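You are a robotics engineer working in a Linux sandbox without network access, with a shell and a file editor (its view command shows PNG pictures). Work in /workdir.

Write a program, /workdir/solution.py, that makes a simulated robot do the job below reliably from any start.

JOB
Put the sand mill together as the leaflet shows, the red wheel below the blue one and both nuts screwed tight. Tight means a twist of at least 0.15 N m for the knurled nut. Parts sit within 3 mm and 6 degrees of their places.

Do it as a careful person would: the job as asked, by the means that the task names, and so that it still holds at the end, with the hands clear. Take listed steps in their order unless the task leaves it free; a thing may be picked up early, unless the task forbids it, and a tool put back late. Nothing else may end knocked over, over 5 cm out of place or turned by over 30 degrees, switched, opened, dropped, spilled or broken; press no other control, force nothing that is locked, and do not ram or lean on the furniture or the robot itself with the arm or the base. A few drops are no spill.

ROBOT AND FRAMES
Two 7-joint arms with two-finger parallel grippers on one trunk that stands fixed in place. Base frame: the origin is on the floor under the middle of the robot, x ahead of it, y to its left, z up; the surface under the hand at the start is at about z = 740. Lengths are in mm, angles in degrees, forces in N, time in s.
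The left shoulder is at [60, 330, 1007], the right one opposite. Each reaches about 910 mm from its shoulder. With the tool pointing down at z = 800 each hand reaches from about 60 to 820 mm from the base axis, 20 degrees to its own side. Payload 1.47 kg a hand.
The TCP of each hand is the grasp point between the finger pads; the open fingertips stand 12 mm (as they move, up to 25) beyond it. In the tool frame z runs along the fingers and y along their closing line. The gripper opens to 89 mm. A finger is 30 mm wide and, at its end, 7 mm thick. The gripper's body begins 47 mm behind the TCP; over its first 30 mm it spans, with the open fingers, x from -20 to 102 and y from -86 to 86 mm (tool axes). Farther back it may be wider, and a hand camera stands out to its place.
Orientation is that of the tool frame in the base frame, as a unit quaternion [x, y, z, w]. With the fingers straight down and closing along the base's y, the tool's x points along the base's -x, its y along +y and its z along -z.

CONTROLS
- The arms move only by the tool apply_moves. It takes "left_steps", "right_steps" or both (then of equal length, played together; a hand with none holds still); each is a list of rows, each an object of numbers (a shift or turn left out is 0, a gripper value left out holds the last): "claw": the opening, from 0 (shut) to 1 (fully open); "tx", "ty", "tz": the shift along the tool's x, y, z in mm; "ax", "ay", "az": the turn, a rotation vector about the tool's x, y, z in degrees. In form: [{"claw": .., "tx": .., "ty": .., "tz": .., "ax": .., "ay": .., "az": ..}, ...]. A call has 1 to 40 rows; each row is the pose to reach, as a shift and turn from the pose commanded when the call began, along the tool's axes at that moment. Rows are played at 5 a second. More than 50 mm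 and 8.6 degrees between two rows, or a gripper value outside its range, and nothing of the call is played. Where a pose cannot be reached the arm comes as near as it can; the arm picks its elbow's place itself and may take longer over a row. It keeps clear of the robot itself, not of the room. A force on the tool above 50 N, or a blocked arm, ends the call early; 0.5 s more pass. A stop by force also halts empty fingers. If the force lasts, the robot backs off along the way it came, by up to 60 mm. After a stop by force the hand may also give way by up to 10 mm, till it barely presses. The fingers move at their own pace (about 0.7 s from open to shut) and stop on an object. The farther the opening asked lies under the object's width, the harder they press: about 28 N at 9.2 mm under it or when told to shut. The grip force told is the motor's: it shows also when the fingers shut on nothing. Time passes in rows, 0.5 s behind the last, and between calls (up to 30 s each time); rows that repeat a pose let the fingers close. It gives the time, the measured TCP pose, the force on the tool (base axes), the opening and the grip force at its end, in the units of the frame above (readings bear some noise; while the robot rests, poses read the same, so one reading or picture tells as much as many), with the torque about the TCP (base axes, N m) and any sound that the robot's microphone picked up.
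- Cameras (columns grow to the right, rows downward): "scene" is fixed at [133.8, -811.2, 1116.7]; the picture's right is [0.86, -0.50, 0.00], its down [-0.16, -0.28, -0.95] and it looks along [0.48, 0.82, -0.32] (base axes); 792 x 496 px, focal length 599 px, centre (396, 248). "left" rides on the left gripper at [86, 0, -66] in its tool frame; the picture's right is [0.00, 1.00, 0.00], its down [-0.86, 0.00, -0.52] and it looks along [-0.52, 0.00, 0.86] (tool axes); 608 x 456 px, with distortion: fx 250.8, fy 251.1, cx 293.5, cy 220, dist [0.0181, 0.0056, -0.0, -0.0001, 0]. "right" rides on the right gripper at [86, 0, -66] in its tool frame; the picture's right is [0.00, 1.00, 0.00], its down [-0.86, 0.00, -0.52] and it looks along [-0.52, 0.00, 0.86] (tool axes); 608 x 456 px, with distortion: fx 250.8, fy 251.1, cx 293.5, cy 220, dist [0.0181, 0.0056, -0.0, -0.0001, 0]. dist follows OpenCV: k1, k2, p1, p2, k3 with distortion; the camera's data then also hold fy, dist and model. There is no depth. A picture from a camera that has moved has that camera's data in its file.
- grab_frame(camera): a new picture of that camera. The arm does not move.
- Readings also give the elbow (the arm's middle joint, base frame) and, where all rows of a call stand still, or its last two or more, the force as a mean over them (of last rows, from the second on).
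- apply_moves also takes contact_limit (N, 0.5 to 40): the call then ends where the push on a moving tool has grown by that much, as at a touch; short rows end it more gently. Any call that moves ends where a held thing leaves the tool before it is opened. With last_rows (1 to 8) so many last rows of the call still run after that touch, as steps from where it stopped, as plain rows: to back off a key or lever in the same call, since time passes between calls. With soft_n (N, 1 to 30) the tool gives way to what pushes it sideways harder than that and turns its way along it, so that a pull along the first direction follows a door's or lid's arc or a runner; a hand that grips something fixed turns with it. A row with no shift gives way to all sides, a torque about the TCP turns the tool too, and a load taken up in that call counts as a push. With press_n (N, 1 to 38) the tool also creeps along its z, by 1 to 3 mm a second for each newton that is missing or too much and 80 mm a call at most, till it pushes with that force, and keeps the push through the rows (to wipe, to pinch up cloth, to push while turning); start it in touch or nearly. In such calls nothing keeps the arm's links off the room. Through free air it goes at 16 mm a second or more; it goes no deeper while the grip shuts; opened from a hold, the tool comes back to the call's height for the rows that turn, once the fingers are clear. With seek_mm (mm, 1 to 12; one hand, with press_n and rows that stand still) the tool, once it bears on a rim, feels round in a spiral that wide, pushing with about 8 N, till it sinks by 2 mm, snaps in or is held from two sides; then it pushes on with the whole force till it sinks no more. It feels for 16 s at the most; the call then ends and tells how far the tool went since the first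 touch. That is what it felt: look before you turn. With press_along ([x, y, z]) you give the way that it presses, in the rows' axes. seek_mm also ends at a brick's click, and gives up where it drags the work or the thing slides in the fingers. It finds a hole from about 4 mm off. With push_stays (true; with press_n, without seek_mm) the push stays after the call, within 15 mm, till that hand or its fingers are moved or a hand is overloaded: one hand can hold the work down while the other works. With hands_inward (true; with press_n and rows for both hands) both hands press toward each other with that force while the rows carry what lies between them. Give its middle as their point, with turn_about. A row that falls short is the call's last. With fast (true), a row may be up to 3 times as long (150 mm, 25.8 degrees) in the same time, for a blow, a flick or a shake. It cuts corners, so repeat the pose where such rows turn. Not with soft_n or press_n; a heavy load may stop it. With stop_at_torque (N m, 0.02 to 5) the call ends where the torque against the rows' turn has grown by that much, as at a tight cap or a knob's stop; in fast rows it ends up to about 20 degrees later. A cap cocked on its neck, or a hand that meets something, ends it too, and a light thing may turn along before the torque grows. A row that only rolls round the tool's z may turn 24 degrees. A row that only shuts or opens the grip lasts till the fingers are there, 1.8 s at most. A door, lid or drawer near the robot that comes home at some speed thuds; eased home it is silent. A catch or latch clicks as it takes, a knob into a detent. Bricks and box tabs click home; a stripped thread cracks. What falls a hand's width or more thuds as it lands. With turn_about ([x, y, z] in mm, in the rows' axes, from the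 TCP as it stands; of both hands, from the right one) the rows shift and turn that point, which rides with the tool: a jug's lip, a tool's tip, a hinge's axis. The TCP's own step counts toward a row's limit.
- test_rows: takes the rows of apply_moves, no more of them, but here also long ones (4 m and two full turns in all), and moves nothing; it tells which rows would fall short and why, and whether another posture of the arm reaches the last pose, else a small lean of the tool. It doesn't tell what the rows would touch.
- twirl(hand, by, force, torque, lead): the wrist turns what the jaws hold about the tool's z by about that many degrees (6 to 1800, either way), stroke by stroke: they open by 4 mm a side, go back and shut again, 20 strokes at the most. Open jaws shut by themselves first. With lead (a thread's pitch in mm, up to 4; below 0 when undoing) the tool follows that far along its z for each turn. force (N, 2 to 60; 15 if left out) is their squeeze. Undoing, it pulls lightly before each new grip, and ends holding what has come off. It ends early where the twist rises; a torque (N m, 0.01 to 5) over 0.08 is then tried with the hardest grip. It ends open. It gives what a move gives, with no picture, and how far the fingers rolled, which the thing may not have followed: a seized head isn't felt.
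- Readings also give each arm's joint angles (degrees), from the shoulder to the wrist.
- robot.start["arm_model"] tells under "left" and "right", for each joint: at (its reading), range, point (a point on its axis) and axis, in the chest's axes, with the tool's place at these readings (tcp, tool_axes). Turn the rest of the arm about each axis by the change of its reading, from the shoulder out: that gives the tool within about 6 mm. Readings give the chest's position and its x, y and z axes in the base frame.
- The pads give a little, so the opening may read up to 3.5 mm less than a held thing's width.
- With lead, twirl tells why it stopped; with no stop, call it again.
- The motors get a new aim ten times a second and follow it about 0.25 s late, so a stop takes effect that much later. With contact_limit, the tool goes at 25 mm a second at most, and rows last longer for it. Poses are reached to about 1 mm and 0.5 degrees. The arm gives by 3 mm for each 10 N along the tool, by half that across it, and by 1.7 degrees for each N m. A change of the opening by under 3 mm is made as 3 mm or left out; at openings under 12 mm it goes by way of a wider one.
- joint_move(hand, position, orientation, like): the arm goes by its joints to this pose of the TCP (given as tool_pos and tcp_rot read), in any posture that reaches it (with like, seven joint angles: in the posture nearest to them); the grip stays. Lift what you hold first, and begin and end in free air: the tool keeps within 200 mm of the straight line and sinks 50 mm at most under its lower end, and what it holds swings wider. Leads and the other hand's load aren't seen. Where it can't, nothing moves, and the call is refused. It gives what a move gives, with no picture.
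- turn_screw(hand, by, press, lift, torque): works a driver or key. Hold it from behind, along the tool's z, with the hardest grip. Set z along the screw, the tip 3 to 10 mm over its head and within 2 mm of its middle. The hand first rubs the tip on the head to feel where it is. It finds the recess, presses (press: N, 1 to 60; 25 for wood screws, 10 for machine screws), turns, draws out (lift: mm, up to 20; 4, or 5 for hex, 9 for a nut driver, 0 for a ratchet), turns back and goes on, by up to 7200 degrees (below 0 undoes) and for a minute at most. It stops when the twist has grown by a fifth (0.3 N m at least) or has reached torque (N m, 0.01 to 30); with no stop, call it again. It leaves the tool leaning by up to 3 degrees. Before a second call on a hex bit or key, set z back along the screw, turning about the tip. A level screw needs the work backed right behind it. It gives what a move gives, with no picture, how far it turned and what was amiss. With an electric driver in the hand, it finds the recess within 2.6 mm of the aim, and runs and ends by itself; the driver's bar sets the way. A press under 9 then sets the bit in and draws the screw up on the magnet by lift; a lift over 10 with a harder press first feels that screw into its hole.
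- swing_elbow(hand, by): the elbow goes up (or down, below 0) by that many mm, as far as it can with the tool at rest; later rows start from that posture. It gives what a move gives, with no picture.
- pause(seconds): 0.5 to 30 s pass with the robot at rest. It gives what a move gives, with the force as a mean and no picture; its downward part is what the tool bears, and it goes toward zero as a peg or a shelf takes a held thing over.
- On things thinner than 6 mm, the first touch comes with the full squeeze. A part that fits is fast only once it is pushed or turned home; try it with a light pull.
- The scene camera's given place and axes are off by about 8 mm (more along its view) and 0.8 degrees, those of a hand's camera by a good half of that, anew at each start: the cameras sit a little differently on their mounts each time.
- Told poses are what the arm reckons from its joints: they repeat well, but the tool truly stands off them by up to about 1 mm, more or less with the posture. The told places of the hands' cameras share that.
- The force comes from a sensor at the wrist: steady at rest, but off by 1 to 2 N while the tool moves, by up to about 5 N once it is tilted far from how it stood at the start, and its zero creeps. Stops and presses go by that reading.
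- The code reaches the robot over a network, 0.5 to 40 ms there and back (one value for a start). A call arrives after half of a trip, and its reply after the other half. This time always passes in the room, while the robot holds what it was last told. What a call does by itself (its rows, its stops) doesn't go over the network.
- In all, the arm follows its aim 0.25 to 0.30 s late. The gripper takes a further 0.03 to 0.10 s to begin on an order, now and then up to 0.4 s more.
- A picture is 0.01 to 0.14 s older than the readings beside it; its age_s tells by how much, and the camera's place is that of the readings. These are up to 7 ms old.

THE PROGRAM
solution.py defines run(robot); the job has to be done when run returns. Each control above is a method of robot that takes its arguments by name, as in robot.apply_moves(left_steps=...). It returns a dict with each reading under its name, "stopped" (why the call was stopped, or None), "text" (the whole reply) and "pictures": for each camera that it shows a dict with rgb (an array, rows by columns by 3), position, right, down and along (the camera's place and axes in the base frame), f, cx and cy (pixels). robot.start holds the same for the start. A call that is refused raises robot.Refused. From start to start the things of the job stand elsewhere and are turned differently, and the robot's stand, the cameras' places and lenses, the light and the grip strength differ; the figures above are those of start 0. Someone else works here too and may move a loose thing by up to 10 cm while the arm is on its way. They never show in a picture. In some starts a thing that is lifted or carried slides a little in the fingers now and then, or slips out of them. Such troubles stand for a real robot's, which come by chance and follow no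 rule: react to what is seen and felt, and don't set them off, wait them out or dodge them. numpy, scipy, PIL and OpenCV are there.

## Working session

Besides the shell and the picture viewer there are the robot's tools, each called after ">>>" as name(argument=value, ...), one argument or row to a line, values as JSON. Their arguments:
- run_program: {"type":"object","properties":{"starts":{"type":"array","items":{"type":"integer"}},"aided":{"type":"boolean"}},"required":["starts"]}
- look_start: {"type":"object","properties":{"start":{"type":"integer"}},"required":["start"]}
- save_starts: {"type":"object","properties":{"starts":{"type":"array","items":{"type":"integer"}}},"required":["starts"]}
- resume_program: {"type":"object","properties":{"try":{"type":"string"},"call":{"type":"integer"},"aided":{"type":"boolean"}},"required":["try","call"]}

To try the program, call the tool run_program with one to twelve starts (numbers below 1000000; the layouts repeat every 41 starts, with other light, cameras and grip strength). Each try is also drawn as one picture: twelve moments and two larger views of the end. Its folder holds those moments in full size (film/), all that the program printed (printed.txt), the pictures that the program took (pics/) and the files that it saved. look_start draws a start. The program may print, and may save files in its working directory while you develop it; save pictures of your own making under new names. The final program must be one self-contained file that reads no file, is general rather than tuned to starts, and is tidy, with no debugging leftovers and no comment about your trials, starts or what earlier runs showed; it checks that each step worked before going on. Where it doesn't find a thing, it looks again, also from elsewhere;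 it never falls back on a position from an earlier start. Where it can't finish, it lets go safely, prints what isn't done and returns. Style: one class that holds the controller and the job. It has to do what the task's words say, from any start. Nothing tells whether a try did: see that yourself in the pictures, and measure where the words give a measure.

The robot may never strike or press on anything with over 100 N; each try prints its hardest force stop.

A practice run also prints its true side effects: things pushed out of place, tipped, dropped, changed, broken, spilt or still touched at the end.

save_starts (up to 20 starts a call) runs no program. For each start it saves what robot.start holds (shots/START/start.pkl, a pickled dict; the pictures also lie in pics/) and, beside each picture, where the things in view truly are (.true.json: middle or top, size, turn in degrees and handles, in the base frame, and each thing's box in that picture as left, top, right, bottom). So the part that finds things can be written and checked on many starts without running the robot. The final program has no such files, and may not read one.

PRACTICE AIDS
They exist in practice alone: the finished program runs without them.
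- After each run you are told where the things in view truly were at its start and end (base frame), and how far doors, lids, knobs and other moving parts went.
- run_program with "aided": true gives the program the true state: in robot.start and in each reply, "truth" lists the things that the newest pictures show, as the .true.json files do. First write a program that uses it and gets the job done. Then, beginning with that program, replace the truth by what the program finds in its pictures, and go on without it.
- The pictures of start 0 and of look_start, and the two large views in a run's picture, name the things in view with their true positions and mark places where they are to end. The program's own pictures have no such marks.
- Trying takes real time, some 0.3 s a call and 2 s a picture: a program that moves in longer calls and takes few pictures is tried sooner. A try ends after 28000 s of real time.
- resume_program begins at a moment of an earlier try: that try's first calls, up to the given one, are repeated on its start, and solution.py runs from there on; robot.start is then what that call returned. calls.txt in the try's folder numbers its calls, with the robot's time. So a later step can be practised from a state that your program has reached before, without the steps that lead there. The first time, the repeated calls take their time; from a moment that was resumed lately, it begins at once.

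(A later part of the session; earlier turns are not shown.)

```bash
cd /workdir && cat src/10_geom.py src/15_arm.py src/30_parts.py
```

```text
"""Puts the sand mill together as its leaflet shows.

Lengths are in mm and angles in degrees. A pose is a 4 x 4 matrix. The mill's own frame has its origin
in the middle of the base's top, x along the axles, y from the low end of the sides to the tall one.
"""
from functools import lru_cache, partial
from itertools import combinations
from types import SimpleNamespace as Record

import cv2
import numpy as np
from scipy.linalg import block_diag
from scipy.ndimage import gaussian_filter, gaussian_filter1d, maximum_filter
from scipy.sparse.csgraph import dijkstra
from scipy.spatial.transform import Rotation

HANDS = ("left", "right")
TABLE = 740.0
EYE = np.eye(4)
UP = np.array([0.0, 0.0, 1.0])
LEVEL = 1 - UP


def variant(record, **changes):
    return Record(**{**vars(record), **changes})


def best(pairs):
    """Of pairs of a thing and its worth, the worthiest."""
    return max(pairs, key=lambda pair: pair[1])


# ---------------------------------------------------------------- poses

def pose(place=(0, 0, 0), turn=(0, 0, 0)):
    """The pose with this origin, turned by this rotation vector."""
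    T = np.eye(4)
    T[:3, :3] = Rotation.from_rotvec(np.array(turn, float), degrees=True).as_matrix()
    T[:3, 3] = place
    return T


def frame(place, axes):
    """The pose with this origin and these three axes."""
    return pose(place, Rotation.from_matrix(np.transpose(axes)).as_rotvec(degrees=True))


def rot_x(angle):
    return pose(turn=(angle, 0, 0))


def rot_y(angle):
    return pose(turn=(0, angle, 0))


def rot_z(angle):
    return pose(turn=(0, 0, angle))


def spun(angles):
    return np.array([rot_z(angle) for angle in angles])


def inv(T):
    return np.linalg.inv(T)


def put(T, points):
    return np.asarray(points, float) @ T[:3, :3].T + T[:3, 3]


def shifted(T, by):
    """T moved by a vector of the outer frame."""
    T = T.copy()
    T[..., :3, 3] += by
    return T


def raised(T, by):
    return shifted(T, by * UP)


def turn_of(T):
    return Rotation.from_matrix(T[..., :3, :3]).as_rotvec(degrees=True)


def yaw_of(T):
    return np.degrees(np.arctan2(T[1, 0], T[0, 0]))


def norm(v):
    return np.linalg.norm(v, axis=-1)


def unit(v):
    return v / np.maximum(norm(v), 1e-9)[..., None]


def angle_between(a, b):
    return np.degrees(np.arccos(np.clip(np.sum(unit(a) * unit(b), -1), -1, 1)))


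def apart(A, B):
    """The distance or the angle between two poses, whichever is the greater number."""
    return max(norm((A - B)[:3, 3]), norm(turn_of(inv(A) @ B)))


def nudged(T, x, pivot):
    """T shifted by x[:3] along the axes of the frame `pivot` and turned by x[3:] about them."""
    return pivot @ pose(x[:3], x[3:]) @ inv(pivot) @ T


def backed(T, by):
    """A tool's pose drawn back along its fingers."""
    return T @ pose((0, 0, -by))


# ---------------------------------------------------------------- shapes

GRAIN = 0.25
FIELD_RIM = 25.0


def oblong(width, length, corner=0.0, at=(0, 0)):
    """Outline of a rectangle with round corners."""
    arc = np.radians(np.linspace(0, 90, 7) if corner else [0.0])
    points = [np.c_[sx * (width / 2 - corner) + corner * np.cos(arc + k * np.pi / 2),
                    sy * (length / 2 - corner) + corner * np.sin(arc + k * np.pi / 2)]
              for k, (sx, sy) in enumerate(((1, 1), (-1, 1), (-1, -1), (1, -1)))]
    return np.vstack(points) + at


def circle(radius, at=(0, 0), count=24):
    angles = np.arange(count) * 2 * np.pi / count
    return radius * np.c_[np.cos(angles), np.sin(angles)] + at


def edge_samples(a, b, left, right, crease):
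    """Points along the edges a-b: place, direction, normals of the two faces, length, whether it is a drawn crease."""
    length = norm(b - a)
    count = np.maximum(1, np.round(length / 2.5)).astype(int) * (length > 1e-6)
    k = np.repeat(np.arange(len(a)), count)
    share = (np.arange(len(k)) - np.repeat(np.cumsum(count) - count, count) + 0.5) / count[k]
    left, right = np.broadcast_to(left, a.shape), np.broadcast_to(right, a.shape)
    return np.c_[a[k] + (b - a)[k] * share[:, None], unit(b - a)[k], left[k], right[k],
                 length[k] / count[k], np.full(len(k), crease)]


def solid(loops, span=None, at=EYE, creases=(), rounded=False):
    """A prism of the loops (outline, then holes) over the heights `span`; with no span, the loop turned about z.

    `creases` names the prism's ends (0, 1) whose edges show in a picture wherever they are in sight;
    those of a `rounded` outline don't.
    """
    edges = []
    loops = [np.array(loop, float) for loop in loops]
    for index, loop in enumerate(loops):
        if (cv2.contourArea(loop.astype(np.float32), True) > 0) != (index == 0):
            loop = loop[::-1]
        ahead = np.roll(loop, -1, 0)
        out = unit((ahead - loop)[:, ::-1] * [1, -1])
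        if span:
            lift = lambda flat, z: np.c_[flat, np.full(len(flat), z)]
            for end, z in enumerate(span):
                sharp = end in creases and (index > 0 or not rounded)
                edges.append(edge_samples(lift(loop, z), lift(ahead, z), lift(out, 0), UP * (2 * end - 1), sharp))
            edges.append(edge_samples(lift(loop, span[0]), lift(loop, span[1]), lift(out, 0), lift(np.roll(out, 1, 0), 0), False))
        else:
            step = 2 * np.pi / (48 if loop[:, 0].max() > 10 else 20)
            spin = lambda flat, a: np.c_[flat[:, 0] * np.cos(a), flat[:, 0] * np.sin(a), flat[:, 1]]
            off_axis = (loop[:, 0] + ahead[:, 0]) > 0
            for a in np.arange(0, 2 * np.pi - 1e-6, step):
                edges.append(edge_samples(spin(loop, a), spin(loop, a + step), spin(out, a + step / 2),
                                          spin(np.roll(out, 1, 0), a + step / 2), False))
                edges.append(edge_samples(spin(loop[off_axis], a), spin(ahead[off_axis], a), spin(out[off_axis], a - step / 2),
                                          spin(out[off_axis], a + step / 2), False))
    edges = np.vstack(edges)
    edges[:, :3] = put(at, edges[:, :3])
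    edges[:, 3:12] = (edges[:, 3:12].reshape(-1, 3) @ at[:3, :3].T).reshape(-1, 9)
    if not span:
        loops.append(loops[0] * [-1, 1])
    corner = np.vstack(loops).min(0) - FIELD_RIM
    grain = max(GRAIN, np.ptp(np.vstack(loops), axis=0).max() / 800)
    inside = np.zeros(((np.vstack(loops).max(0) + FIELD_RIM - corner) / grain).astype(int)[::-1], np.uint8)
    for index, loop in enumerate(loops):
        cv2.fillPoly(inside, [np.round((loop - corner) / grain * 16).astype(np.int32)], int(index == 0 or not span), shift=4)
    field = grain * (cv2.distanceTransform(1 - inside, cv2.DIST_L2, 5) - cv2.distanceTransform(inside, cv2.DIST_L2, 5) + inside)
    return Record(edges=edges, back=inv(at), span=span, field=field, corner=corner, grain=grain)


def turned(*profile, at=EYE):
    """The solid that a line of points (radius, height), from the axis back to it, sweeps about z."""
    return solid([profile], at=at)


def block(low, high, at=EYE):
    (x0, y0, z0), (x1, y1, z1) = low, high
    return solid([[(x0, y0), (x1, y0), (x1, y1), (x0, y1)]], (z0, z1), at)


def thinned(points, spacing):
    return points[np.unique(np.round(points / spacing), axis=0, return_index=True)[1]]


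def shape(*solids):
    edges = np.vstack([s.edges for s in solids])
    centre = (edges[:, :3].min(0) + edges[:, :3].max(0)) / 2
    radius = norm(edges[:, :3] - centre).max()
    core = np.vstack([0.8 * s.edges[:, :3] + 0.2 * s.edges[:, :3].mean(0) for s in solids])
    return Record(solids=solids, edges=edges, centre=centre, radius=radius,
                  cloud=thinned(edges[:, :3], 6), core=thinned(core, radius / 4))


def distance(form, points):
    """Signed distance from points of its own frame to a shape."""
    nearest = np.full(points.shape[:-1], np.inf)
    for s in form.solids:
        p = put(s.back, points)
        flat = p[..., :2] if s.span else np.stack([np.hypot(p[..., 0], p[..., 1]), p[..., 2]], -1)
        cell = (flat - s.corner) / s.grain
        kept = np.clip(cell, 0, np.array(s.field.shape[::-1]) - 1)
        index = (kept + 0.5).astype(int)
        d = s.field[index[..., 1], index[..., 0]] + np.abs(cell - kept).max(-1) * s.grain
        if s.span:
            h = np.maximum(s.span[0] - p[..., 2], p[..., 2] - s.span[1])
            d = np.where((d > 0) & (h > 0), np.hypot(d, h), np.maximum(d, h))
        nearest = np.minimum(nearest, d)
    return nearest


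def clearance(points, things, limit=20.0):
    """Distance of each point from the nearest of the things, pairs of shape and pose, up to `limit`."""
    nearest = np.full(len(points), limit)
    for form, T in things:
        near = norm(points - put(T, form.centre)) < form.radius + limit
        if near.any():
            nearest[near] = np.minimum(nearest[near], distance(form, put(inv(T), points[near])))
    return nearest


def blocked(eye, points, things, beyond=0.0, step=1.2):
    """Whether the sight line to each point, carried on by `beyond`, runs through one of the things."""
    hit = np.zeros(len(points), bool)
    way, far = unit(points - eye), norm(points - eye) + beyond
    for form, T in things:
        centre = put(T, form.centre) - eye
        middle = way @ centre
        half = np.sqrt(np.maximum(form.radius ** 2 - centre @ centre + middle ** 2, 0))
        depth, end = np.maximum(middle - half, 25), np.minimum(middle + half, far)
        back = inv(T)
        live = np.flatnonzero((depth < end) & ~hit)
        while len(live):
            d = distance(form, put(back, eye + way[live] * depth[live, None]))
            hit[live[d < -0.1]] = True
            depth[live] += np.maximum(d, step)
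            live = live[(d >= -0.1) & (depth[live] < end[live])]
    return hit


# ---------------------------------------------------------------- the arms

FULLY_OPEN = 88.8
PADS = 30  # so many of the gripper's balls are its pads
DOWN = rot_y(180)
MOUNT = pose((86.4, 0, -66.2)) @ rot_y(-31.14) @ rot_z(90)  # a hand's camera in its tool frame


def make_arm(start, hand):
    model = start["arm_model"][hand]
    chest = frame(start["chest position"], start["chest axes"])
    points, axes = put(chest, model["point"]), unit(np.array(model["axis"]) @ chest[:3, :3].T)
    twists = np.zeros((7, 4, 4))
    twists[:, :3, :3] = np.cross(np.eye(3), axes[:, None])
    twists[:, :3, 3] = np.cross(points, axes)
    arm = Record(at=np.array(model["at"]), limits=np.array(model["range"]).T, points=points, axes=axes, twists=twists,
                 tool=chest @ frame(model["tcp"], model["tool_axes"]), side=np.sign(points[0, 1]))
    joints = forward(arm, np.outer(np.arange(180.0), np.arange(7) == 3))[1]
    arm.span = norm(joints[:, 4] - points[0]).max()
    return arm


def forward(arm, q):
    """For rows of joint angles: the tool's poses, and a point and the direction of each joint's axis."""
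    angles = np.radians(q - arm.at)[..., None, None]
    T, points, axes = np.broadcast_to(EYE, (len(q), 4, 4)), [], []
    for k, twist in enumerate(arm.twists):
        axes.append(T[:, :3, :3] @ arm.axes[k])
        points.append(T[:, :3, :3] @ arm.points[k] + T[:, :3, 3])
        T = T @ (EYE + np.sin(angles[:, k]) * twist + (1 - np.cos(angles[:, k])) * (twist @ twist))
    return T @ arm.tool, np.stack(points, 1), np.stack(axes, 1)


def posture(arm, goals, swivel):
    """Joint angles for tool poses, with the third joint at `swivel`, and how strained each is (infinite if out of reach)."""
    place, way = goals[:, :3, 3], goals[:, :3, 2]
    out = place - 220 * way - arm.points[0]
    q = np.tile([0.0, 20, 0, 100, 0, 70, 0], (len(goals), 1))
    q[:, 0] = np.degrees(np.arctan2(out[:, 1], out[:, 0])) * arm.axes[0, 2]
    q[:, 2] = swivel
    free = [0, 1, 3, 4, 5]
    live = np.flatnonzero(norm(out) < arm.span + 110)
    for _ in range(30):
        T, points, axes = forward(arm, q[live])
        miss = np.c_[(place[live] - T[:, :3, 3]) / 300, way[live] - T[:, :3, 2]]
        slopes = np.concatenate([np.cross(axes, T[:, None, :3, 3] - points) / 300, np.cross(axes, T[:, None, :3, 2])], 2)[:, free]
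        step = np.linalg.solve(slopes @ slopes.transpose(0, 2, 1) + 1e-3 * np.eye(5), slopes @ miss[..., None])[..., 0]
        size = np.abs(step).max(1, initial=1e-9)
        q[live[:, None], free] += np.degrees(step) * np.minimum(1, 0.4 / size)[:, None]
        q[live] = np.clip(q[live], arm.limits[0] + 4, arm.limits[1] - 4)
        live = live[size > 3e-4]
    T, points, axes = forward(arm, q)
    q[:, 6] = np.degrees(np.arctan2(np.sum(np.cross(T[:, :3, 0], goals[:, :3, 0]) * axes[:, 6], 1),
                                    np.sum(T[:, :3, 0] * goals[:, :3, 0], 1)))
    slack = arm.span - norm(points[:, 4] - arm.points[0])
    reached = (norm(place - T[:, :3, 3]) + 300 * norm(way - T[:, :3, 2]) < 1) & (slack > 8) & (np.abs(q[:, 6]) < 171)
    strain = sum(np.maximum(excess, 0) ** 2 for excess in (
        1 - slack / 45, (np.abs(q[:, 6]) - 145) / 25, (np.abs(q[:, 4]) - 60) / 60, (25 - q[:, 5]) / 15, (35 - q[:, 3]) / 20))
    return q, np.where(reached & (q[:, 5] > 8), strain, np.inf)


def inverse(arm, goals):
    """The arm's postures for tool poses: with the elbow upright, or swung aside where that spares the wrist its stop."""
    q, strain = posture(arm, goals, 0)
    tight = np.flatnonzero(np.abs(q[:, 6]) > 162)
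    for swivel in (-45, 45) if len(tight) else ():
        other, load = posture(arm, goals[tight], swivel)
        better = load + 0.3 < strain[tight]
        q[tight[better]], strain[tight[better]] = other[better], load[better] + 0.3
    return q, strain


def fingertip(opening):
    """How far beyond the TCP the fingertips stand."""
    return np.sqrt(55 ** 2 - (opening / 2 - 8.9) ** 2) - 30


def beads(xs, line, radius, spacing):
    """Balls (x, y, z, radius) along a line of points (y, z), once for each x."""
    line = np.array(line, float)
    points = np.vstack([np.linspace(a, b, int(np.ceil(norm(b - a) / spacing)) + 1) for a, b in zip(line, line[1:])])
    return np.array([(x, y, z, radius) for x in xs for y, z in points])


@lru_cache
def gripper(opening):
    """Balls that cover the gripper with its camera and wrist, in the tool frame; the pads come first."""
    y, tip = opening / 2, fingertip(opening)
    knuckle = np.array([y + 26, tip - 61])
    link = knuckle - (35, -91)
    bulge = knuckle - 0.17 * link + 0.28 * link[::-1] * (1, -1)
    finger = [beads(np.linspace(-11.5, 11.5, 5), [(y + 3.5, tip - 3.5), (y + 3.5, tip - 14)], 3.5, 5.5),
              beads(np.linspace(-9.5, 9.5, 4), [(y + 6, tip - 20), (y + 6, tip - 33)], 6, 7),
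              beads((-8, 0, 8), [(y + 10, tip - 45), (20, -76)], 8, 11),
              beads((-6, 6), [(y + 10, tip - 45), knuckle, bulge, (35, -91)], 10, 12)]
    both = [np.vstack([balls, balls * (1, -1, 1, 1)]) for balls in finger]
    body = [beads((-9, 5, 19), [(-36, -60), (36, -60)], 14, 15), beads((-6, 12), [(-30, -80), (30, -80)], 22, 20),
            beads((0,), [(-18, -105), (18, -105), (18, -135), (-18, -135)], 36, 20), beads((-38,), [(0, -96), (0, -110)], 21, 14),
            beads((0,), [(0, -160), (0, -260)], 46, 25), [(93, 0, -77, 22), (72, 0, -97, 14), (52, 0, -112, 14)]]
    return np.vstack(both + body)


@lru_cache
def fingers():
    """The ends of the open fingers as a hand's camera sees them, in the tool frame."""
    profile = np.array([(44.4, -29), (44.4, 10.5), (46, 10.85), (52.1, 10.85), (52.1, -6), (53.2, -6), (53.2, -29)])
    form = shape(*(solid([profile * (side, 1)], (-14, 15), rot_z(90) @ rot_x(90)) for side in (-1, 1)))
    form.edges = form.edges[form.edges[:, 2] > -21]
    return Record(colours=("black",), form=form)


def placed(balls, poses):
    """The middles of balls of a frame, at each of that frame's poses."""
    return balls[:, :3] @ poses[:, :3, :3].transpose(0, 2, 1) + poses[:, None, :3, 3]


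def line(a, b, reach=30.0, swing=7.0):
    """Poses from a (left out) to b, evenly and no farther apart than that."""
    turn = turn_of(inv(a) @ b)
    count = int(max(norm(b[:3, 3] - a[:3, 3]) / reach, norm(turn) / swing)) + 1
    shares = np.arange(1, count + 1) / count
    return np.array([shifted(a @ pose(turn=share * turn), share * (b - a)[:3, 3]) for share in shares])


def sweep(arm, a, b):
    """Joint angles on the even way from a to b, at which the tool stands some 15 mm apart."""
    corners = placed(np.array([(0, 0, 180), (100, 0, -70)]), forward(arm, np.linspace(a, b, 9))[0])
    return np.linspace(a, b, int(8 * norm(np.diff(corners, axis=0)).max() / 15) + 2)


def room(arm, q, balls, obstacles):
    """For rows of joint angles, how far each ball of the tool and of the forearm stays from the obstacles and the table."""
    T, joints, _ = forward(arm, q)
    forearm = joints[:, 4, None] + np.linspace(0, 0.6, 5)[:, None] * (joints[:, 3, None] - joints[:, 4, None])
    middles = np.concatenate([placed(balls, T), forearm], 1)
    gaps = clearance(middles.reshape(-1, 3), obstacles, 80.0).reshape(middles.shape[:2])
    return np.minimum(gaps, middles[..., 2] - TABLE) - np.r_[balls[:, 3], np.full(5, 55)]
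# ---------------------------------------------------------------- the kit

RACK_SLOTS = (rot_z(-90), pose((0, 70, 0)) @ rot_z(-90))

STEPS = {  # in the leaflet's order: each part's seat in the mill's frame, and the parts that bear it
    "tub": (pose((0, -10.5, -5)), ()),
    "side 1": (pose((-41.5, -0.5, 0)), ()),
    "side 2": (pose((41.5, -0.5, 0)), ()),
    "red wheel": (pose((0, -30, 62)) @ rot_y(90), ("side 1", "side 2")),
    "blue wheel": (pose((0, 13, 122)) @ rot_y(90), ("side 1", "side 2")),
    "bridge": (pose((0, 17.5, 165)), ("side 1", "side 2")),
    "nut 1": (pose((-41.5, 36.5, 175)), ("bridge",)),
    "nut 2": (pose((41.5, 36.5, 175)), ("bridge",)),
    "funnel": (pose((0, 2.5, 161)), ("bridge",)),
    "sieve": (pose((0, 2.5, 214)), ("funnel",))}

SOUGHT = ("red wheel", "blue wheel", "tub", "bridge", "funnel", "sieve", "side 1", "side 2", "nut 1", "nut 2")  # the plainest first


def make_kind(colours, solids, rests=(EYE,), holds=(), twins=(EYE,), entry=0.0, period=360, ways=1, level=False, screwed=False):
    """A kind of part.

    It `rests` on the table in these ways, most often in the first; `holds` are grips on it; `twins` turn it into
    itself; it goes `entry` deep into its seat. Its outline repeats after `period`, and may be mistaken in so many
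    `ways`. A `level` part always stands upright, and a `screwed` one is seated by turning the upright tool.
    """
    form = shape(*solids)
    rests = [shifted(rest, -put(rest, form.centre) * (1, 1, 0) - UP * put(rest, form.edges[:, :3])[:, 2].min()) for rest in rests]
    holds = [variant(hold, depth=30 - put(inv(hold.tool), form.cloud)[:, 2].min()) for hold in holds]
    return Record(colours=colours, form=form, rests=rests, holds=holds, twins=np.array(twins), entry=entry,
                  period=period, ways=ways, level=level, screwed=screwed, round=solids[0].span is None)


def pinches(at, width, leans, flips=(0,), cost=0.0, spare=9.0):
    """Grips across the y axis of the frame `at`, leaning about it, in which the pads reach down to its origin.

    The open jaws stand wider than the part by `spare`.
    """
    holds = []
    for lean in leans:
        inset = np.clip(lean * 8 / 30, -8, 8)
        rise = 7 * np.cos(np.radians(lean)) + (15 - abs(inset)) * abs(np.sin(np.radians(lean)))
        tool = at @ pose((0, 0, rise)) @ rot_y(lean) @ pose((-inset, 0, fingertip(width) - 7)) @ DOWN
        holds += [Record(tool=tool @ rot_z(flip), width=width, open=width + spare, cost=cost) for flip in flips]
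    return holds


def side_solids(at=EYE):
    def slot(y, top, bottom):
        return [(y + 7.5, top), (y + 3.5, top - 8), (y + 3.5, bottom), (y - 3.5, bottom), (y - 3.5, top - 8), (y - 7.5, top)]

    def tenon(front, rear):
        return [(front, 0), (front, -13), (front + 2, -15), (rear - 2, -15), (rear, -13), (rear, 0)]

    outline = ([(-53.5, 0)] + tenon(-42, -26) + tenon(8, 44) + [(53.5, 0), (53.5, 165)] + slot(13.5, 165, 119)
               + [(-11.5, 165), (-11.5, 80)] + slot(-29.5, 80, 59) + [(-53.5, 80)])
    return [solid([outline], (-6, 6), at @ rot_z(90) @ rot_x(90), creases=(0, 1)),
            turned((0, 165), (3, 165), (3, 185), (2, 186), (0, 186), at=at @ pose((0, 37, 0)))]


def make_kit():
    """The kinds of parts by name, and under "rack" both sides as they stand in it."""
    def height(z):
        return pose((0, 0, z))

    def under(z):
        return height(z) @ rot_y(180)

    slots = [oblong(12.2, length, at=(x, y)) for x in (-41.5, 41.5) for y, length in ((25.5, 36.2), (-34.5, 16.2))]
    holes = [circle(3.4, (-41.5, 19), 16), circle(3.4, (41.5, 19), 16), circle(9.2, (0, -15))]
    half_wheel = [(0, 52), (3, 52), (3, 34.5), (4.4, 34.5), (8, 31), (8, 16), (27.8, 16), (27.8, 13.5), (26, 13.5)]
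    painted, any_yaw, both = ("teal", "wood", "yellow", "orange"), spun(range(0, 360, 15)), (0, 180)
    slight, steep = (0, -10, 10, -20, 20, -32, 32), (-45, 45, -60, 60)
    kit = {
        "base": make_kind(
            ("wood",), [solid([oblong(150, 155, 12.5), oblong(55.4, 55.4, at=(0, -10.5))] + slots, (-22, 0), creases=(1,)),
                        block((-52, -50, -22), (52, 50, -16)), block((-29, -40, -22), (29, 19, -5))],
            (EYE,), pinches(pose((0, 25.5, -9)) @ rot_z(90), 70.8, slight, both, spare=5.2), period=90, ways=4, level=True),
        "rack": make_kind(painted, side_solids(RACK_SLOTS[0]) + side_solids(RACK_SLOTS[1]), ways=3, level=True),
        "side": make_kind(
            painted, side_solids(), (rot_y(90), rot_y(-90), EYE),
            pinches(pose((0, 21, 124)), 65, slight, both)
            + [hold for face in (-1, 1) for hold in pinches(pose((-5 * face, 21, 135)) @ rot_y(90 * face), 65,
                                                            (-30 * face, -45 * face), both)], entry=15, ways=2),
        "tub": make_kind(
            ("green",), [solid([oblong(54, 54, 5.5), oblong(49, 49, 3)], (1.2, 29.4), creases=(1,), rounded=True),
                         solid([oblong(49.5, 49.5, 3)], (1.2, 2.5)), block((-20, -20, 0), (20, 20, 2))],
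            (EYE, rot_y(90), rot_y(180)), pinches(height(10), 54, slight + steep) + pinches(under(20), 54, steep),
            spun(range(0, 360, 90)), entry=5),
        "bridge": make_kind(
            ("orange",), [solid([oblong(110, 58, 7.3)] + holes, (0, 10), creases=(0, 1))], (EYE,),
            pinches(height(-3), 58, slight, both) + pinches(height(1.8), 58, slight, both, 1.0), entry=21, ways=2),
        "nut": make_kind(
            ("black",), [turned((0, 0), (7.2, 0), (7.2, 3), (12.4, 3), (12.4, 13), (0, 13))], (EYE, rot_y(90), rot_y(180)),
            pinches(height(2), 25.5, slight + steep) + pinches(under(11), 25.5, steep), any_yaw, entry=11, screwed=True),
        "funnel": make_kind(
            ("yellow",), [turned((0, 0), (7.1, 0), (8.6, 2), (8.6, 14), (13.8, 14), (13.8, 18), (10.6, 18), (27.4, 48),
                                 (27.4, 62), (24.6, 62), (24.6, 49), (0, 14))],
            (EYE, rot_y(69), rot_y(180)), pinches(height(44), 55, slight + steep) + pinches(under(60), 55, steep),
            any_yaw, entry=14),
        "sieve": make_kind(
            ("purple",), [turned((0, 0), (22.8, 0), (24.4, 9), (29, 9), (29, 21), (26, 21), (21, 3), (0, 3))],
            (EYE, rot_y(68), rot_y(180)), pinches(height(10), 58, slight) + pinches(under(19), 58, steep), any_yaw, entry=9)}
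    rolls = spun(range(0, 360, 5))
    for colour, entry in (("red", 21), ("blue", 46)):
        kit[colour] = make_kind(
            (colour,), [turned(*half_wheel, *[(r, -z) for r, z in half_wheel[::-1]])], (rot_y(90), rot_y(55.4)),
            pinches(frame((10.5, 0, 0), [(0, 1, 0), (0, 0, 1), (1, 0, 0)]), 32, (0,))
            + [hold for lean in (30, 50, 70, 90) for hold in pinches(rot_y(lean) @ height(-12), 55.6, (0,), both, 4.0)], np.r_[rolls, rolls @ rot_x(180)],
            entry=entry, period=180, ways=3)
        edges = kit[colour].form.edges
        edges[np.abs(edges[:, 2]) < 13.4, 12] *= 0.25  # between the discs, the outline depends on how the paddles stand
    paint = np.array([(0, y, z) for y in (-46, -20, -4, 24, 47) for z in (32, 58, 85, 112, 142) if y > -10 or z < 60])
    kit["side"].form.core = paint
    kit["rack"].form.core = np.vstack([put(slot, paint) for slot in RACK_SLOTS])
    kit["rack"].rests = [pose((0, -35, 22))]
    return kit


def make_fixtures():
    """The rack, the wheels' cradle and the bridge's stand, in the frame of the rack."""
    return [shape(block((-74, -38, -22), (85, 110, -16)), block((-62, -22, -22), (58, 92, -0.5))),
            shape(block((-260, -16, -22), (-100, 104, -16)), block((-250, 0, -22), (-110, 8, 23)), block((-250, 82, -22), (-110, 90, 23))),
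            shape(block((-112, -570, -22), (-32, -345, -16)), block((-94, -557, -22), (-50, -513, 0)),
                  block((-107, -440, -22), (-37, -430, -4.5)), block((-107, -370, -22), (-37, -360, -4.5)))]
```

```bash
cd /workdir && cat src/40_plans.py
```

```text
# ---------------------------------------------------------------- plans

LIFT = 25.0  # how far a part is lifted, beyond its entry, before it is carried


def standoff(hold, seated):
    """The step from a hold back to where the fingers are clear of the part: before it is taken, or once it is seated."""
    return pose((0, 0, -max(hold.depth, 35 if seated else 55)))


def spiral(radius):
    """Level shifts that wind outward to this radius and come back to the middle."""
    shares = np.linspace(0, 1, 36) ** 0.7
    return np.r_[radius * shares[:, None] * np.c_[np.cos(19 * shares), np.sin(19 * shares), 0 * shares], np.zeros((3, 3))]


def tipped(seat, shift, tilt):
    """The tub's pose over its seat, shifted toward one corner along both sides, and with that corner lowest."""
    corner = pose((27, 27, 0))
    return nudged(seat, np.r_[shift, shift, 0, tilt * unit(np.array([-1, 1, 0]))], seat @ corner)


def aimed(point, away, leans):
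    """Poses of a tool that points at a point from so far away, from above and leaning from all sides."""
    return np.array([pose(point) @ turn @ rot_y(lean) @ pose((0, 0, away)) @ DOWN
                     for lean in leans for turn in spun(range(0, 360, 20))])


def escape(points, others, ground):
    """The level shift that takes these points best away from the other things, and not beyond the outline `ground`."""
    def worth(shift):
        inside = cv2.pointPolygonTest(ground, tuple((points.mean(0) + shift)[:2]), True)
        return sum(clearance(points + share * shift, others, 30.0).min() for share in (0.2, 0.5, 1)) + min(inside, 40)

    return max(np.pad(circle(45), ((0, 0), (0, 1))), key=worth)


def toil(arm, tools, opening, obstacles):
    """How hard each of these poses of the tool is for the arm: infinite if it is out of reach or doesn't keep clear."""
    q, strain = inverse(arm, tools)
    gaps = room(arm, q, gripper(opening), obstacles)
    cramp = 0.3 * norm(np.maximum(1 - gaps / 6, 0)) + 0.2 * np.maximum(1 - gaps[:, PADS:].min(1) / 25, 0)
    return np.where(gaps.min(1) > 0.7, strain / 2 + cramp, np.inf)


def effort(arm, kind, T, holds, others, seated):
    """For each hold on a part at pose T: how hard it is for the arm (infinite if it can't be), and the part's easiest twin."""
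    twins = T @ kind.twins
    tools = twins[:, None] @ np.array([hold.tool for hold in holds])
    clear = tools @ np.array([standoff(hold, seated) for hold in holds])
    tilt = angle_between(tools[..., :3, 2], -UP)
    cost = np.where(tilt < (4 if seated and kind.screwed else 72), (tilt / 35) ** 2 + [hold.cost for hold in holds], np.inf)
    for width, wide in {(hold.width, hold.open) for hold in holds}:
        for poses, opening, obstacles in ((tools, width, others), (tools, wide, others + [(kind.form, T)]),
                                          (clear, wide, others),
                                          (shifted(tools, (kind.entry + LIFT) * UP), width, others)):
            live = np.isfinite(cost) & [hold.width == width for hold in holds]
            if live.any():
                cost[live] += toil(arm, poses[live], opening, obstacles)
    return cost.min(0), twins[cost.argmin(0)]


def plan(arms, kind, start, seat, stops, others, held, whim):
    """The first leg of the easiest way for a part from pose `start` to its seat, if need be by way of stops on the table.

    With no seat, any stop is the goal. `whim` lets chance choose among ways that are nearly as easy.
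    Returns the whole way's effort, the hand and the hold, the part's poses (as twins) at the leg's two ends and
    whether the leg ends in the seat; None if there is no way.
    """
    holds = kind.holds + ([held.hold] if held else [])
    poses = [start] + stops + ([] if seat is None else [seat])
    tables = [[effort(arms[hand], kind, T, holds, others, T is seat) for hand in HANDS] for T in poses]
    cost = np.array([[table[0] for table in row] for row in tables]) + whim * np.random.random((len(poses), 2, len(holds)))
    if held:
        cost[:, :, -1] += np.where(np.arange(2) == HANDS.index(held.hand), 0, np.inf)
        cost[0, :, :-1], cost[0, HANDS.index(held.hand), -1] = np.inf, 0
    legs = (cost[:, None] + cost).reshape(len(poses), len(poses), -1) + 4
    if held:
        legs[1:, 1:, len(holds) - 1::len(holds)] = np.inf
    goals = range(1, len(poses)) if seat is None else [len(poses) - 1]
    total, before, _ = dijkstra(legs.min(2), indices=goals, return_predecessors=True, min_only=True)
    if np.isinf(total[0]):
        return None
    end = before[0]
    side, k = divmod(legs[0, end].argmin(), len(holds))
    return Record(effort=total[0], hand=HANDS[side], hold=holds[k], start=tables[0][side][1][k], end=tables[end][side][1][k],
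                  seated=poses[end] is seat)


def table_grid(ground):
    """Points on the table, of which only the part within the outline `ground` is known."""
    grid = np.array([(x, y, TABLE) for x in np.arange(300, 800, 10.0) for y in np.arange(-400, 400, 10.0)])
    return grid, np.array([cv2.pointPolygonTest(ground, tuple(point[:2]), True) for point in grid])


def table_stops(kind, rests, ground, others):
    """Poses in which a part could be set down, on a few free places that both hands reach."""
    grid, inside = table_grid(ground)
    gaps = np.minimum(clearance(grid + 4 * UP, others, 110.0), clearance(grid + 45 * UP, others, 110.0))
    worth = np.where(inside > 0, gaps - 0.15 * norm((grid - (470, 0, TABLE)) * (1, 1.5, 0)), -np.inf)
    stops = []
    for _ in range(3):
        place = grid[worth.argmax()]
        worth[norm(grid - place) < 90] = -np.inf
        for rest in rests:
            yaws = (0,) if kind.round and abs(rest[2, 2]) > 0.99 else range(0, kind.period, 40 if kind.period == 360 else 30)
            stops += [shifted(turn @ rest, place) for turn in spun(yaws)]
    return [T for T in stops if clearance(put(T, kind.form.cloud), others).min() > 12]


def strain_at(arms, kit, bases):
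    """How strained the arms would be over the seats that leave them least choice, for each of these poses of the base."""
    def strain(name, hands, twin=EYE):
        kind = kit[name.split()[0]]
        tools = raised(bases @ STEPS[name][0] @ twin, kind.entry + LIFT + 10) @ kind.holds[0].tool
        return np.min([inverse(arms[hand], tools @ turn)[1] for hand in hands for turn in spun((0, 180))], 0)

    return np.max([strain("side 1", ["left"]), strain("side 2", ["left"]), strain("red wheel", HANDS, rot_z(190)),
                   strain("nut 1", HANDS), strain("nut 2", HANDS)], 0)


def lane(base, B, shift):
    """Points round the foot of the base all along a shift."""
    foot = put(B, np.c_[thinned(base.form.edges[:, :2], 12), np.full(len(thinned(base.form.edges[:, :2], 12)), -19)])
    return (foot + np.linspace(0, shift, int(norm(shift) / 25) + 2)[:, None]).reshape(-1, 3)


def workplace(arms, kit, B, ground, fixtures, loose):
    """The shortest shift of the base that brings all seats within reach and has fewest loose parts in its way, or None."""
    grid, inside = table_grid(ground)
    shifts = (grid - B[:3, 3]) * (1, 1, 0)
    shifts = shifts[(norm(shifts) < 200) & (inside > 20)]
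    strain = strain_at(arms, kit, shifted(np.tile(B, (len(shifts), 1, 1)), shifts))
    cost = norm(shifts) + 60 * strain
    shift, least = None, np.inf
    for k in np.argsort(cost):
        if cost[k] >= least:
            break
        points = lane(kit["base"], B, shifts[k])
        start = min(clearance(lane(kit["base"], B, 0 * shifts[k]), fixtures).min() - 1, 8)
        if clearance(points, fixtures).min() > start:
            total = cost[k] + 40 * sum(clearance(points, [thing]).min() < 6 for thing in loose)
            if total < least:
                shift, least = shifts[k], total
    return shift


def route(arm, start, q_start, goal, balls, obstacles, margin, scattered, refused):
    """Poses that lead clear of everything to the goal: the shortest way by the joints over poses in free air, or None.

    So many `scattered` poses are tried round each end, too. The way doesn't begin toward a pose that was `refused`.
    """
    nodes = [start, goal]
    for end in (start, goal):
        inward = unit((arm.points[0] - end[:3, 3]) * (1, 1, 0))
        nodes += [shifted(end, up * UP + back * inward) for up in (40, 90, 150, 220, 300) for back in (0, 70, 170)]
        nodes += [backed(end, by) for by in (60, 130)]
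        nodes += [nudged(end, x, pose(end[:3, 3])) for x in np.random.normal((0, 0, 50, 0, 0, 0), (70, 70, 50, 10, 10, 15), (scattered, 6))]
    nodes += [pose((x, arm.side * y, 1150), (0, 0, yaw)) @ DOWN for x, y in ((350, 430), (400, 100)) for yaw in (-90, 90, 180)]
    nodes = np.array(nodes)
    q, strain = inverse(arm, nodes)
    if np.isinf(strain[1]):
        return None
    q[0], strain[0] = q_start, 0
    usable = np.isfinite(strain) & ((room(arm, q, balls, obstacles).min(1) > 2) | (np.arange(len(q)) < 2))
    nodes, q = nodes[usable], q[usable]

    def free(q):
        """The tool's places, and its clearance from the things and its height over the table."""
        T = forward(arm, q)[0]
        return T[:, :3, 3], np.c_[room(arm, q, balls, obstacles).min(1), (placed(balls, T)[..., 2] - balls[:, 3]).min(1) - TABLE]

    ends, spare = free(q[:2])
    lengths = np.abs(q[:, None] - q) @ (1, 1, 1, 1, 0.6, 0.6, 0.3) + 6
    for T in refused:
        near = norm((nodes - T)[:, :3, 3]) <= norm((start - T)[:3, 3]) / 2
        lengths[0, near] = lengths[near, 0] = np.inf
    clear = set()
    while True:
        total, before = dijkstra(lengths, indices=1, return_predecessors=True)
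        if np.isinf(total[0]):
            return None
        path = [0]
        while path[-1] != 1:
            path.append(before[path[-1]])
        for a, b in (leg for leg in zip(path, path[1:]) if leg not in clear):
            places, gaps = free(sweep(arm, q[a], q[b]))
            need = np.minimum((spare - 2 + 0.3 * norm(places[:, None] - ends)[..., None]).min(1), (margin, 75))
            if (norm(places - np.linspace(places[0], places[-1], len(places))).max() > 150
                    or places[:, 2].min() < places[[0, -1], 2].min() - 35 or (gaps < need).any()):
                lengths[a, b] = lengths[b, a] = np.inf
                break
            clear.add((a, b))
        else:
            return list(nodes[path[1:]])
```

```bash
cd /workdir && sed -n 1,330p src/50_job.py
```

```text
# ---------------------------------------------------------------- the controller and the job

PARKED = (300, 500, 1090, -50)  # x, y, z and yaw of the left hand; the right hand's are mirrored
WAITING = (470, 380, 1130, -50)  # over the table, for a hand that holds a part
SURVEYS = (((400, 400, 1070, -20), (540, 400, 1070, -70), (620, 220, 1070, -40), (590, 110, 1070, 20), (420, 130, 1070, 0)),
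           ((340, 470, 1100, 70), (560, 500, 1060, 120), (630, 300, 1070, 180), (560, 30, 1070, 110), (350, 60, 1090, 150)))
SUPPORTS = (TABLE, TABLE + 18)  # the heights at which loose parts mostly rest
LEAD_IN = 5.0  # how far a nut sinks over its stud before the thread takes
PITCH = 1.0
TIGHT = 0.25  # N m
OFFSETS = np.pad(np.r_[[(0, 0)], circle(1.8, count=5)], ((0, 0), (0, 1)))  # where a part is tried, round about its seat
PATIENCE = 7  # so many setbacks are borne for each part


def require(condition, trouble):
    if not condition:
        raise RuntimeError(trouble)


class SandMill:
    def __init__(self, robot):
        self.robot = robot
        self.state = dict(robot.start)
        self.kit = make_kit()
        self.arms = {hand: make_arm(robot.start, hand) for hand in HANDS}
        self.aim = {hand: self.tool(hand) for hand in HANDS}
        self.fix = {hand: np.zeros(6) for hand in HANDS}
        self.fixtures = [(shape(block((200, -900, TABLE), (1200, 900, 1010))), EYE)]  # until the table has been seen
        self.ground = None
        self.poses = {}
        self.seated = []
        self.held = None
        self.setbacks = 0

    def kind(self, name):
        return self.kit[name.split()[0]]

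    def seat(self, name):
        return self.poses["base"] @ STEPS[name][0]

    def obstacles(self, *left_out):
        return self.fixtures + [(self.kind(name).form, T) for name, T in self.poses.items() if name not in left_out]

    def missing(self):
        return [name for name in STEPS if name not in self.seated]

    def fast(self, name):
        """Whether a part can't have left its seat: it is screwed tight, or bears a part that is still in its own."""
        return name in self.seated and (self.kind(name).screwed or any(name in STEPS[other][1] for other in self.seated))

    def holds(self, hand):
        return bool(self.held) and self.held.hand == hand

    def free_hands(self):
        return [hand for hand in HANDS if not self.holds(hand)]

    def set_mill(self, T):
        self.poses["base"] = pose((*T[:2, 3], self.poses["base"][2, 3]), (0, 0, yaw_of(T)))
        self.poses.update({name: self.seat(name) for name in self.seated})

    # ------------------------------------------------------------ moving

    def call(self, control, **arguments):
        self.state.update(getattr(self.robot, control)(**arguments))
        log_call(self, control, arguments)  # dev
        held = self.held
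        if held and self.opening(held.hand) < held.hold.width - 8:
            self.held, self.poses[held.name] = None, held.origin
            raise RuntimeError(f"the {held.name} has slipped out of the fingers")
        return self.state["stopped"]

    def tool(self, hand):
        return pose(self.state[hand + "_tool_pos"], Rotation.from_quat(self.state[hand + "_tcp_rot"]).as_rotvec(degrees=True))

    def opening(self, hand):
        return float(np.clip(round(self.state[hand + "_grip_width"]), 0, FULLY_OPEN))

    def spot(self, hand, x, y, z, yaw):
        side = self.arms[hand].side
        return pose((x, side * y, z), (0, 0, side * yaw)) @ DOWN

    def play(self, hand, poses, opening=None, **options):
        """Leads a hand through the poses, one a row. Returns why it was stopped, if it was."""
        steps = inv(self.aim[hand]) @ np.array(poses)
        rows = [dict(zip(("tx", "ty", "tz", "ax", "ay", "az"), map(float, values))) for values in np.c_[steps[:, :3, 3], turn_of(steps)]]
        if opening is not None:
            rows[0]["claw"] = float(np.clip(opening / FULLY_OPEN, 0, 1))
        stopped = self.call("apply_moves", **{hand + "_steps": rows}, **options)
        self.aim[hand] = poses[-1]
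        log_miss(self, hand)  # dev
        if stopped or "press_n" in options or norm((self.tool(hand) - self.aim[hand])[:3, 3]) > 1.3:
            self.aim[hand] = self.tool(hand)
        snap(self)  # dev
        return stopped

    def move(self, hand, goal, reach=12.0, **options):
        return self.play(hand, line(self.aim[hand], goal, reach), **options)

    def ease(self, hand, goal):
        """Like move, but slowly, on a way on which the hand and what it holds should touch nothing."""
        start = self.aim[hand]
        if self.move(hand, goal, 3, contact_limit=6):
            self.move(hand, start)
            raise RuntimeError(f"something is in the way of the {hand} hand")

    def press(self, hand, poses, force):
        """Leads a hand through the poses while it presses straight down."""
        self.play(hand, poses, press_n=force, press_along=(-self.aim[hand][2, :3]).tolist())

    def jaws(self, hand, opening):
        self.play(hand, [self.aim[hand]] * 2, opening)

    def swing(self, hand, goal):
        """Goes by the joints to a pose, into the posture that the plans are made for. Tells if the robot would."""
        q = inverse(self.arms[hand], goal[None])[0][0]
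        try:
            stopped = self.call("joint_move", hand=hand, position=goal[:3, 3].tolist(),
                                orientation=Rotation.from_matrix(goal[:3, :3]).as_quat().tolist(), like=q.tolist())
        except self.robot.Refused:
            log("REFUSED", p6(goal), q)  # dev
            return False
        self.aim[hand] = self.tool(hand) if stopped else goal
        log_miss(self, hand)  # dev
        require(not stopped, stopped)
        return True

    def go(self, hand, goal):
        """Takes a hand, with what it holds, round all things to a pose."""
        balls = gripper(self.opening(hand))
        if self.holds(hand):
            cloud = put(inv(self.held.hold.tool), self.kind(self.held.name).form.cloud)
            balls = np.vstack([balls, np.c_[cloud, np.ones(len(cloud))]])
        refused = []
        for margin, scattered in ((20, 0), (9, 0), (9, 60), (3, 0), (3, 100)):
            while len(refused) < 8 and (stops := route(self.arms[hand], self.aim[hand], self.state[hand + "_joint angles"],
                                                       goal, balls, self.obstacles(), margin, scattered, refused)):
                while stops and self.swing(hand, stops[0]):
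                    del stops[0]
                if not stops:
                    return
                refused.append(stops[0])
        raise RuntimeError(f"the {hand} hand has no free way")

    def park(self, hand):
        spot = self.spot(hand, *WAITING if self.holds(hand) else PARKED)
        if norm((self.aim[hand] - spot)[:3, 3]) > 10:
            self.go(hand, spot)

    def travel(self, hand, goal):
        """Like go, once the other hand has made way."""
        self.park(HANDS[hand == HANDS[0]])
        self.go(hand, goal)

    def wake(self):
        for hand in HANDS:
            self.move(hand, shifted(self.aim[hand], UP * max(1100 - self.aim[hand][2, 3], 0)), 30, opening=FULLY_OPEN)
            self.park(hand)

    # ------------------------------------------------------------ looking

    def look(self, hand):
        picture = self.robot.grab_frame(camera=hand)["pictures"][hand]
        view = make_view(picture, hand, self.tool(hand)[:3, 3], self.opening(hand), self.fix[hand])
        log_view(self, picture, view)  # dev
        return view

    def survey(self, stops):
        """Pictures of the whole table."""
        views = []
        for hand in self.free_hands():
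            for stop in stops:
                self.travel(hand, self.spot(hand, *stop))
                views.append(self.look(hand))
        return views

    def study(self, hand, point, away, leans=(0, -20, 20)):
        """Pictures of a point from up to three sides, with the tool so far away."""
        poses = aimed(point, away, leans)
        q, strain = inverse(self.arms[hand], poses)
        usable = (strain < 0.6) & (room(self.arms[hand], q, gripper(self.opening(hand)), self.obstacles()).min(1) > 20)
        poses, rolls, views = poses[usable], q[usable, 6], []
        if len(poses):
            for k in sorted({np.abs(rolls - roll).argmin() for roll in (-120, 0, 120)}, key=lambda k: -self.arms[hand].side * rolls[k]):
                self.travel(hand, poses[k])
                views.append(self.look(hand))
        return views

    def adjust(self, hand, views, guesses, stages):
        """Finds how a hand's camera sits on its mount. Of several guesses at the things in view, the best one is returned."""
        views = [view for view in views if view.hand == hand]
        (self.fix[hand], poses), share = best(calibrate(guess, views, self.fix[hand], stages) for guess in guesses)
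        for view in views:
            set_camera(view, self.fix[hand])
        log("adjust", hand, self.fix[hand], [p6(T) for T in poses[:1]], share)  # dev
        return poses

    def find_scene(self, views):
        """Finds the base, the rack with the sides and the leaflet, and sets the cameras right by them. Tells if it did."""
        base, rack = self.kit["base"], self.kit["rack"]
        for hand in HANDS:
            self.adjust(hand, views, [[]], (20,) + COARSE + FINE)
        B, sure = search(base, views, [], TABLE)
        log("found base", sure)  # dev
        if sure < 0.15:
            return False
        for hand in HANDS:
            B, = self.adjust(hand, views, [[(base, B @ turn)] for turn in spun((0, 90, 180, 270))], COARSE + FINE)
        R, sure = search(rack, views, [(base.form, B)], TABLE)
        log("found rack", sure)  # dev
        if sure < 0.25:
            return False
        for hand in HANDS:
            B, R = self.adjust(hand, views, [[(base, B), (rack, R)]], FINE)
        fixtures = [(form, R) for form in make_fixtures()]
        leaflet = find_leaflet(views, fixtures + [(base.form, B), (rack.form, R)])
        if leaflet:
            self.fixtures = fixtures + [leaflet]
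            self.poses = {"base": B, "side 1": R @ RACK_SLOTS[0], "side 2": R @ RACK_SLOTS[1]}
        return bool(leaflet)

    def lost(self):
        return [name for name in SOUGHT if name not in self.poses and not (self.held and self.held.name == name)]

    def find_parts(self, views):
        """Seeks the parts whose places aren't known, and from near by those that don't show plainly. Tells if all are known."""
        doubtful = {}
        for name in self.lost():
            T, sure = best(search(self.kind(name), views, self.obstacles(), support) for support in SUPPORTS)
            log("found", name, T is not None and p6(T), sure)  # dev
            if sure > 0.65:
                self.poses[name] = T
            else:
                doubtful[name] = (T, sure)
        for name, found in doubtful.items():
            kind, others = self.kind(name), self.obstacles()
            T, sure = best([found, search(kind, views, others, None)])
            log("rough", name, T is not None and p6(T), sure)  # dev
            if sure > 0.1:
                self.poses[name] = T
                close = views + [view for hand in self.free_hands() for view in self.study(hand, middle_of(kind, T), 120)]
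                T, sure = best(search(kind, close, others, support) for support in SUPPORTS + (None,))
                log("close", name, T is not None and p6(T), sure)  # dev
                del self.poses[name]
            if sure > 0.35:
                self.poses[name] = T
        return not self.lost()

    def explore(self):
        views = []
        for stops in SURVEYS:
            views += self.survey(stops)
            if (self.poses or self.find_scene(views)) and self.find_parts(views):
                break
        require(self.poses, "the base, the sides or the leaflet can't be made out")
        self.ground = cv2.convexHull(np.vstack([put(T, form.cloud)[:, :2] for form, T in self.obstacles()]).astype(np.float32))
        for hand in HANDS[::-1]:
            views += self.study(hand, self.poses["base"][:3, 3], 105)
            self.poses["base"], = self.adjust(hand, views, [[(self.kit["base"], self.poses["base"])]], FINE)
        require(self.sight_mill(views[-3:]), "the base doesn't show plainly")

    def sight_mill(self, views, hiding=(), bare=False):
        """Sets the mill's pose to what the views show of it, or of its bare base. Tells if it shows near where it was."""
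        start, names = self.poses["base"], ["base"] + ([] if bare else self.seated)
        pairs = [(name, view, self.obstacles(name) + list(hiding)) for name in names for view in views]

        def sights(x):
            moved = start @ pose(x[:3], x[3:]) @ inv(start)
            return [(self.kind(name), moved @ self.poses[name], view, view.pose, others) for name, view, others in pairs]

        x, share = fit(sights, (5, 5, 0.3, 0.05, 0.05, 3), FINE)
        if share < 0.8:
            x, share = best([(x, share), fit(sights, (15, 15, 0.3, 0.05, 0.05, 10), COARSE + FINE)])
        log("  mill", x, share)  # dev
        if share > 0.55:
            self.set_mill(start @ pose(x[:3], x[3:]))
        return share > 0.55

    def sight_seat(self, name, view, hiding):
        """The pose of a part's seat, going by the parts that bear it."""
        require(self.sight_mill([view], hiding), "the mill isn't where it was")
        seat, shifts = self.seat(name), []
        for bearer in STEPS[name][1]:
            T, share = refine(self.kind(bearer), self.poses[bearer], [view], self.obstacles(bearer) + hiding, SEATED, FINE)
            log("  bearer", bearer, (T @ inv(self.poses[bearer]) @ seat - seat)[:3, 3], share)  # dev
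            if share > 0.6:
                shifts.append((T @ inv(self.poses[bearer]) @ seat - seat)[:3, 3])
        return shifted(seat, np.mean(shifts or [0], 0))

    def sight_grip(self, view):
        """Sets the hold to how the part sits between the pads in a view. Returns the part's shape and pose."""
        kind, hold = self.kind(self.held.name), self.held.hold
        sags = np.outer(range(0, 41, 4), view.tool[:3, :3] @ (view.tool[2, :3] * (-1, 0, -1)))
        T, share = follow(kind, view.tool @ inv(hold.tool), [view], [], GRIPPED, SLID, view.tool, sags)
        log("  grip", p6(inv(view.tool) @ T @ hold.tool), share)  # dev
        hold.tool = inv(T) @ view.tool
        return kind.form, T

    def sight_seated(self, name, views):
        """Tells whether a part shows in its seat; if not, its pose is set to where it seems to be."""
        kind, seat = self.kind(name), self.seat(name)
        T, share = follow(kind, seat, views, self.obstacles(name), SEATED, LOOSE)
        shift = norm(middle_of(kind, T) - middle_of(kind, seat))
        turn = angle_between(T[:3, 2], seat[:3, 2]) if kind.round else norm(turn_of(T @ inv(seat)))
        log("  placed", name, middle_of(kind, T) - middle_of(kind, seat), turn, share)  # dev
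        sits = share > 0.5 and shift < 3 and turn < 4
        self.poses[name] = seat if sits else T
        return sits

    def confirm(self, name, hand):
        """Makes sure that the part just put in sits in its seat: at a glance, or else from several sides."""
        views = [self.look(hand)]
        if not (self.sight_mill(views) and self.sight_seated(name, views)):
            views = self.study(hand, middle_of(self.kind(name), self.seat(name)), 110)
            require(self.sight_mill(views), "the mill isn't where it was")
            require(self.sight_seated(name, views), f"the {name} doesn't sit right")

    def find_mill(self, views):
        """Finds the mill anew, wherever it stands."""
        base, before = self.kit["base"], self.poses["base"]
        B, _ = search(base, views, self.fixtures, TABLE)
        if B is not None:
            near = showing(base, B, views, self.fixtures)
            self.set_mill(best(refine(base, B @ turn, near, [], FLAT) for turn in spun((0, 90, 180, 270)))[0])
            if self.sight_mill(near, bare=True):
                return True
        self.set_mill(before)
        return False

    def recheck(self, name, views):
        """Forgets where a part is if the views show that it has gone."""
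```

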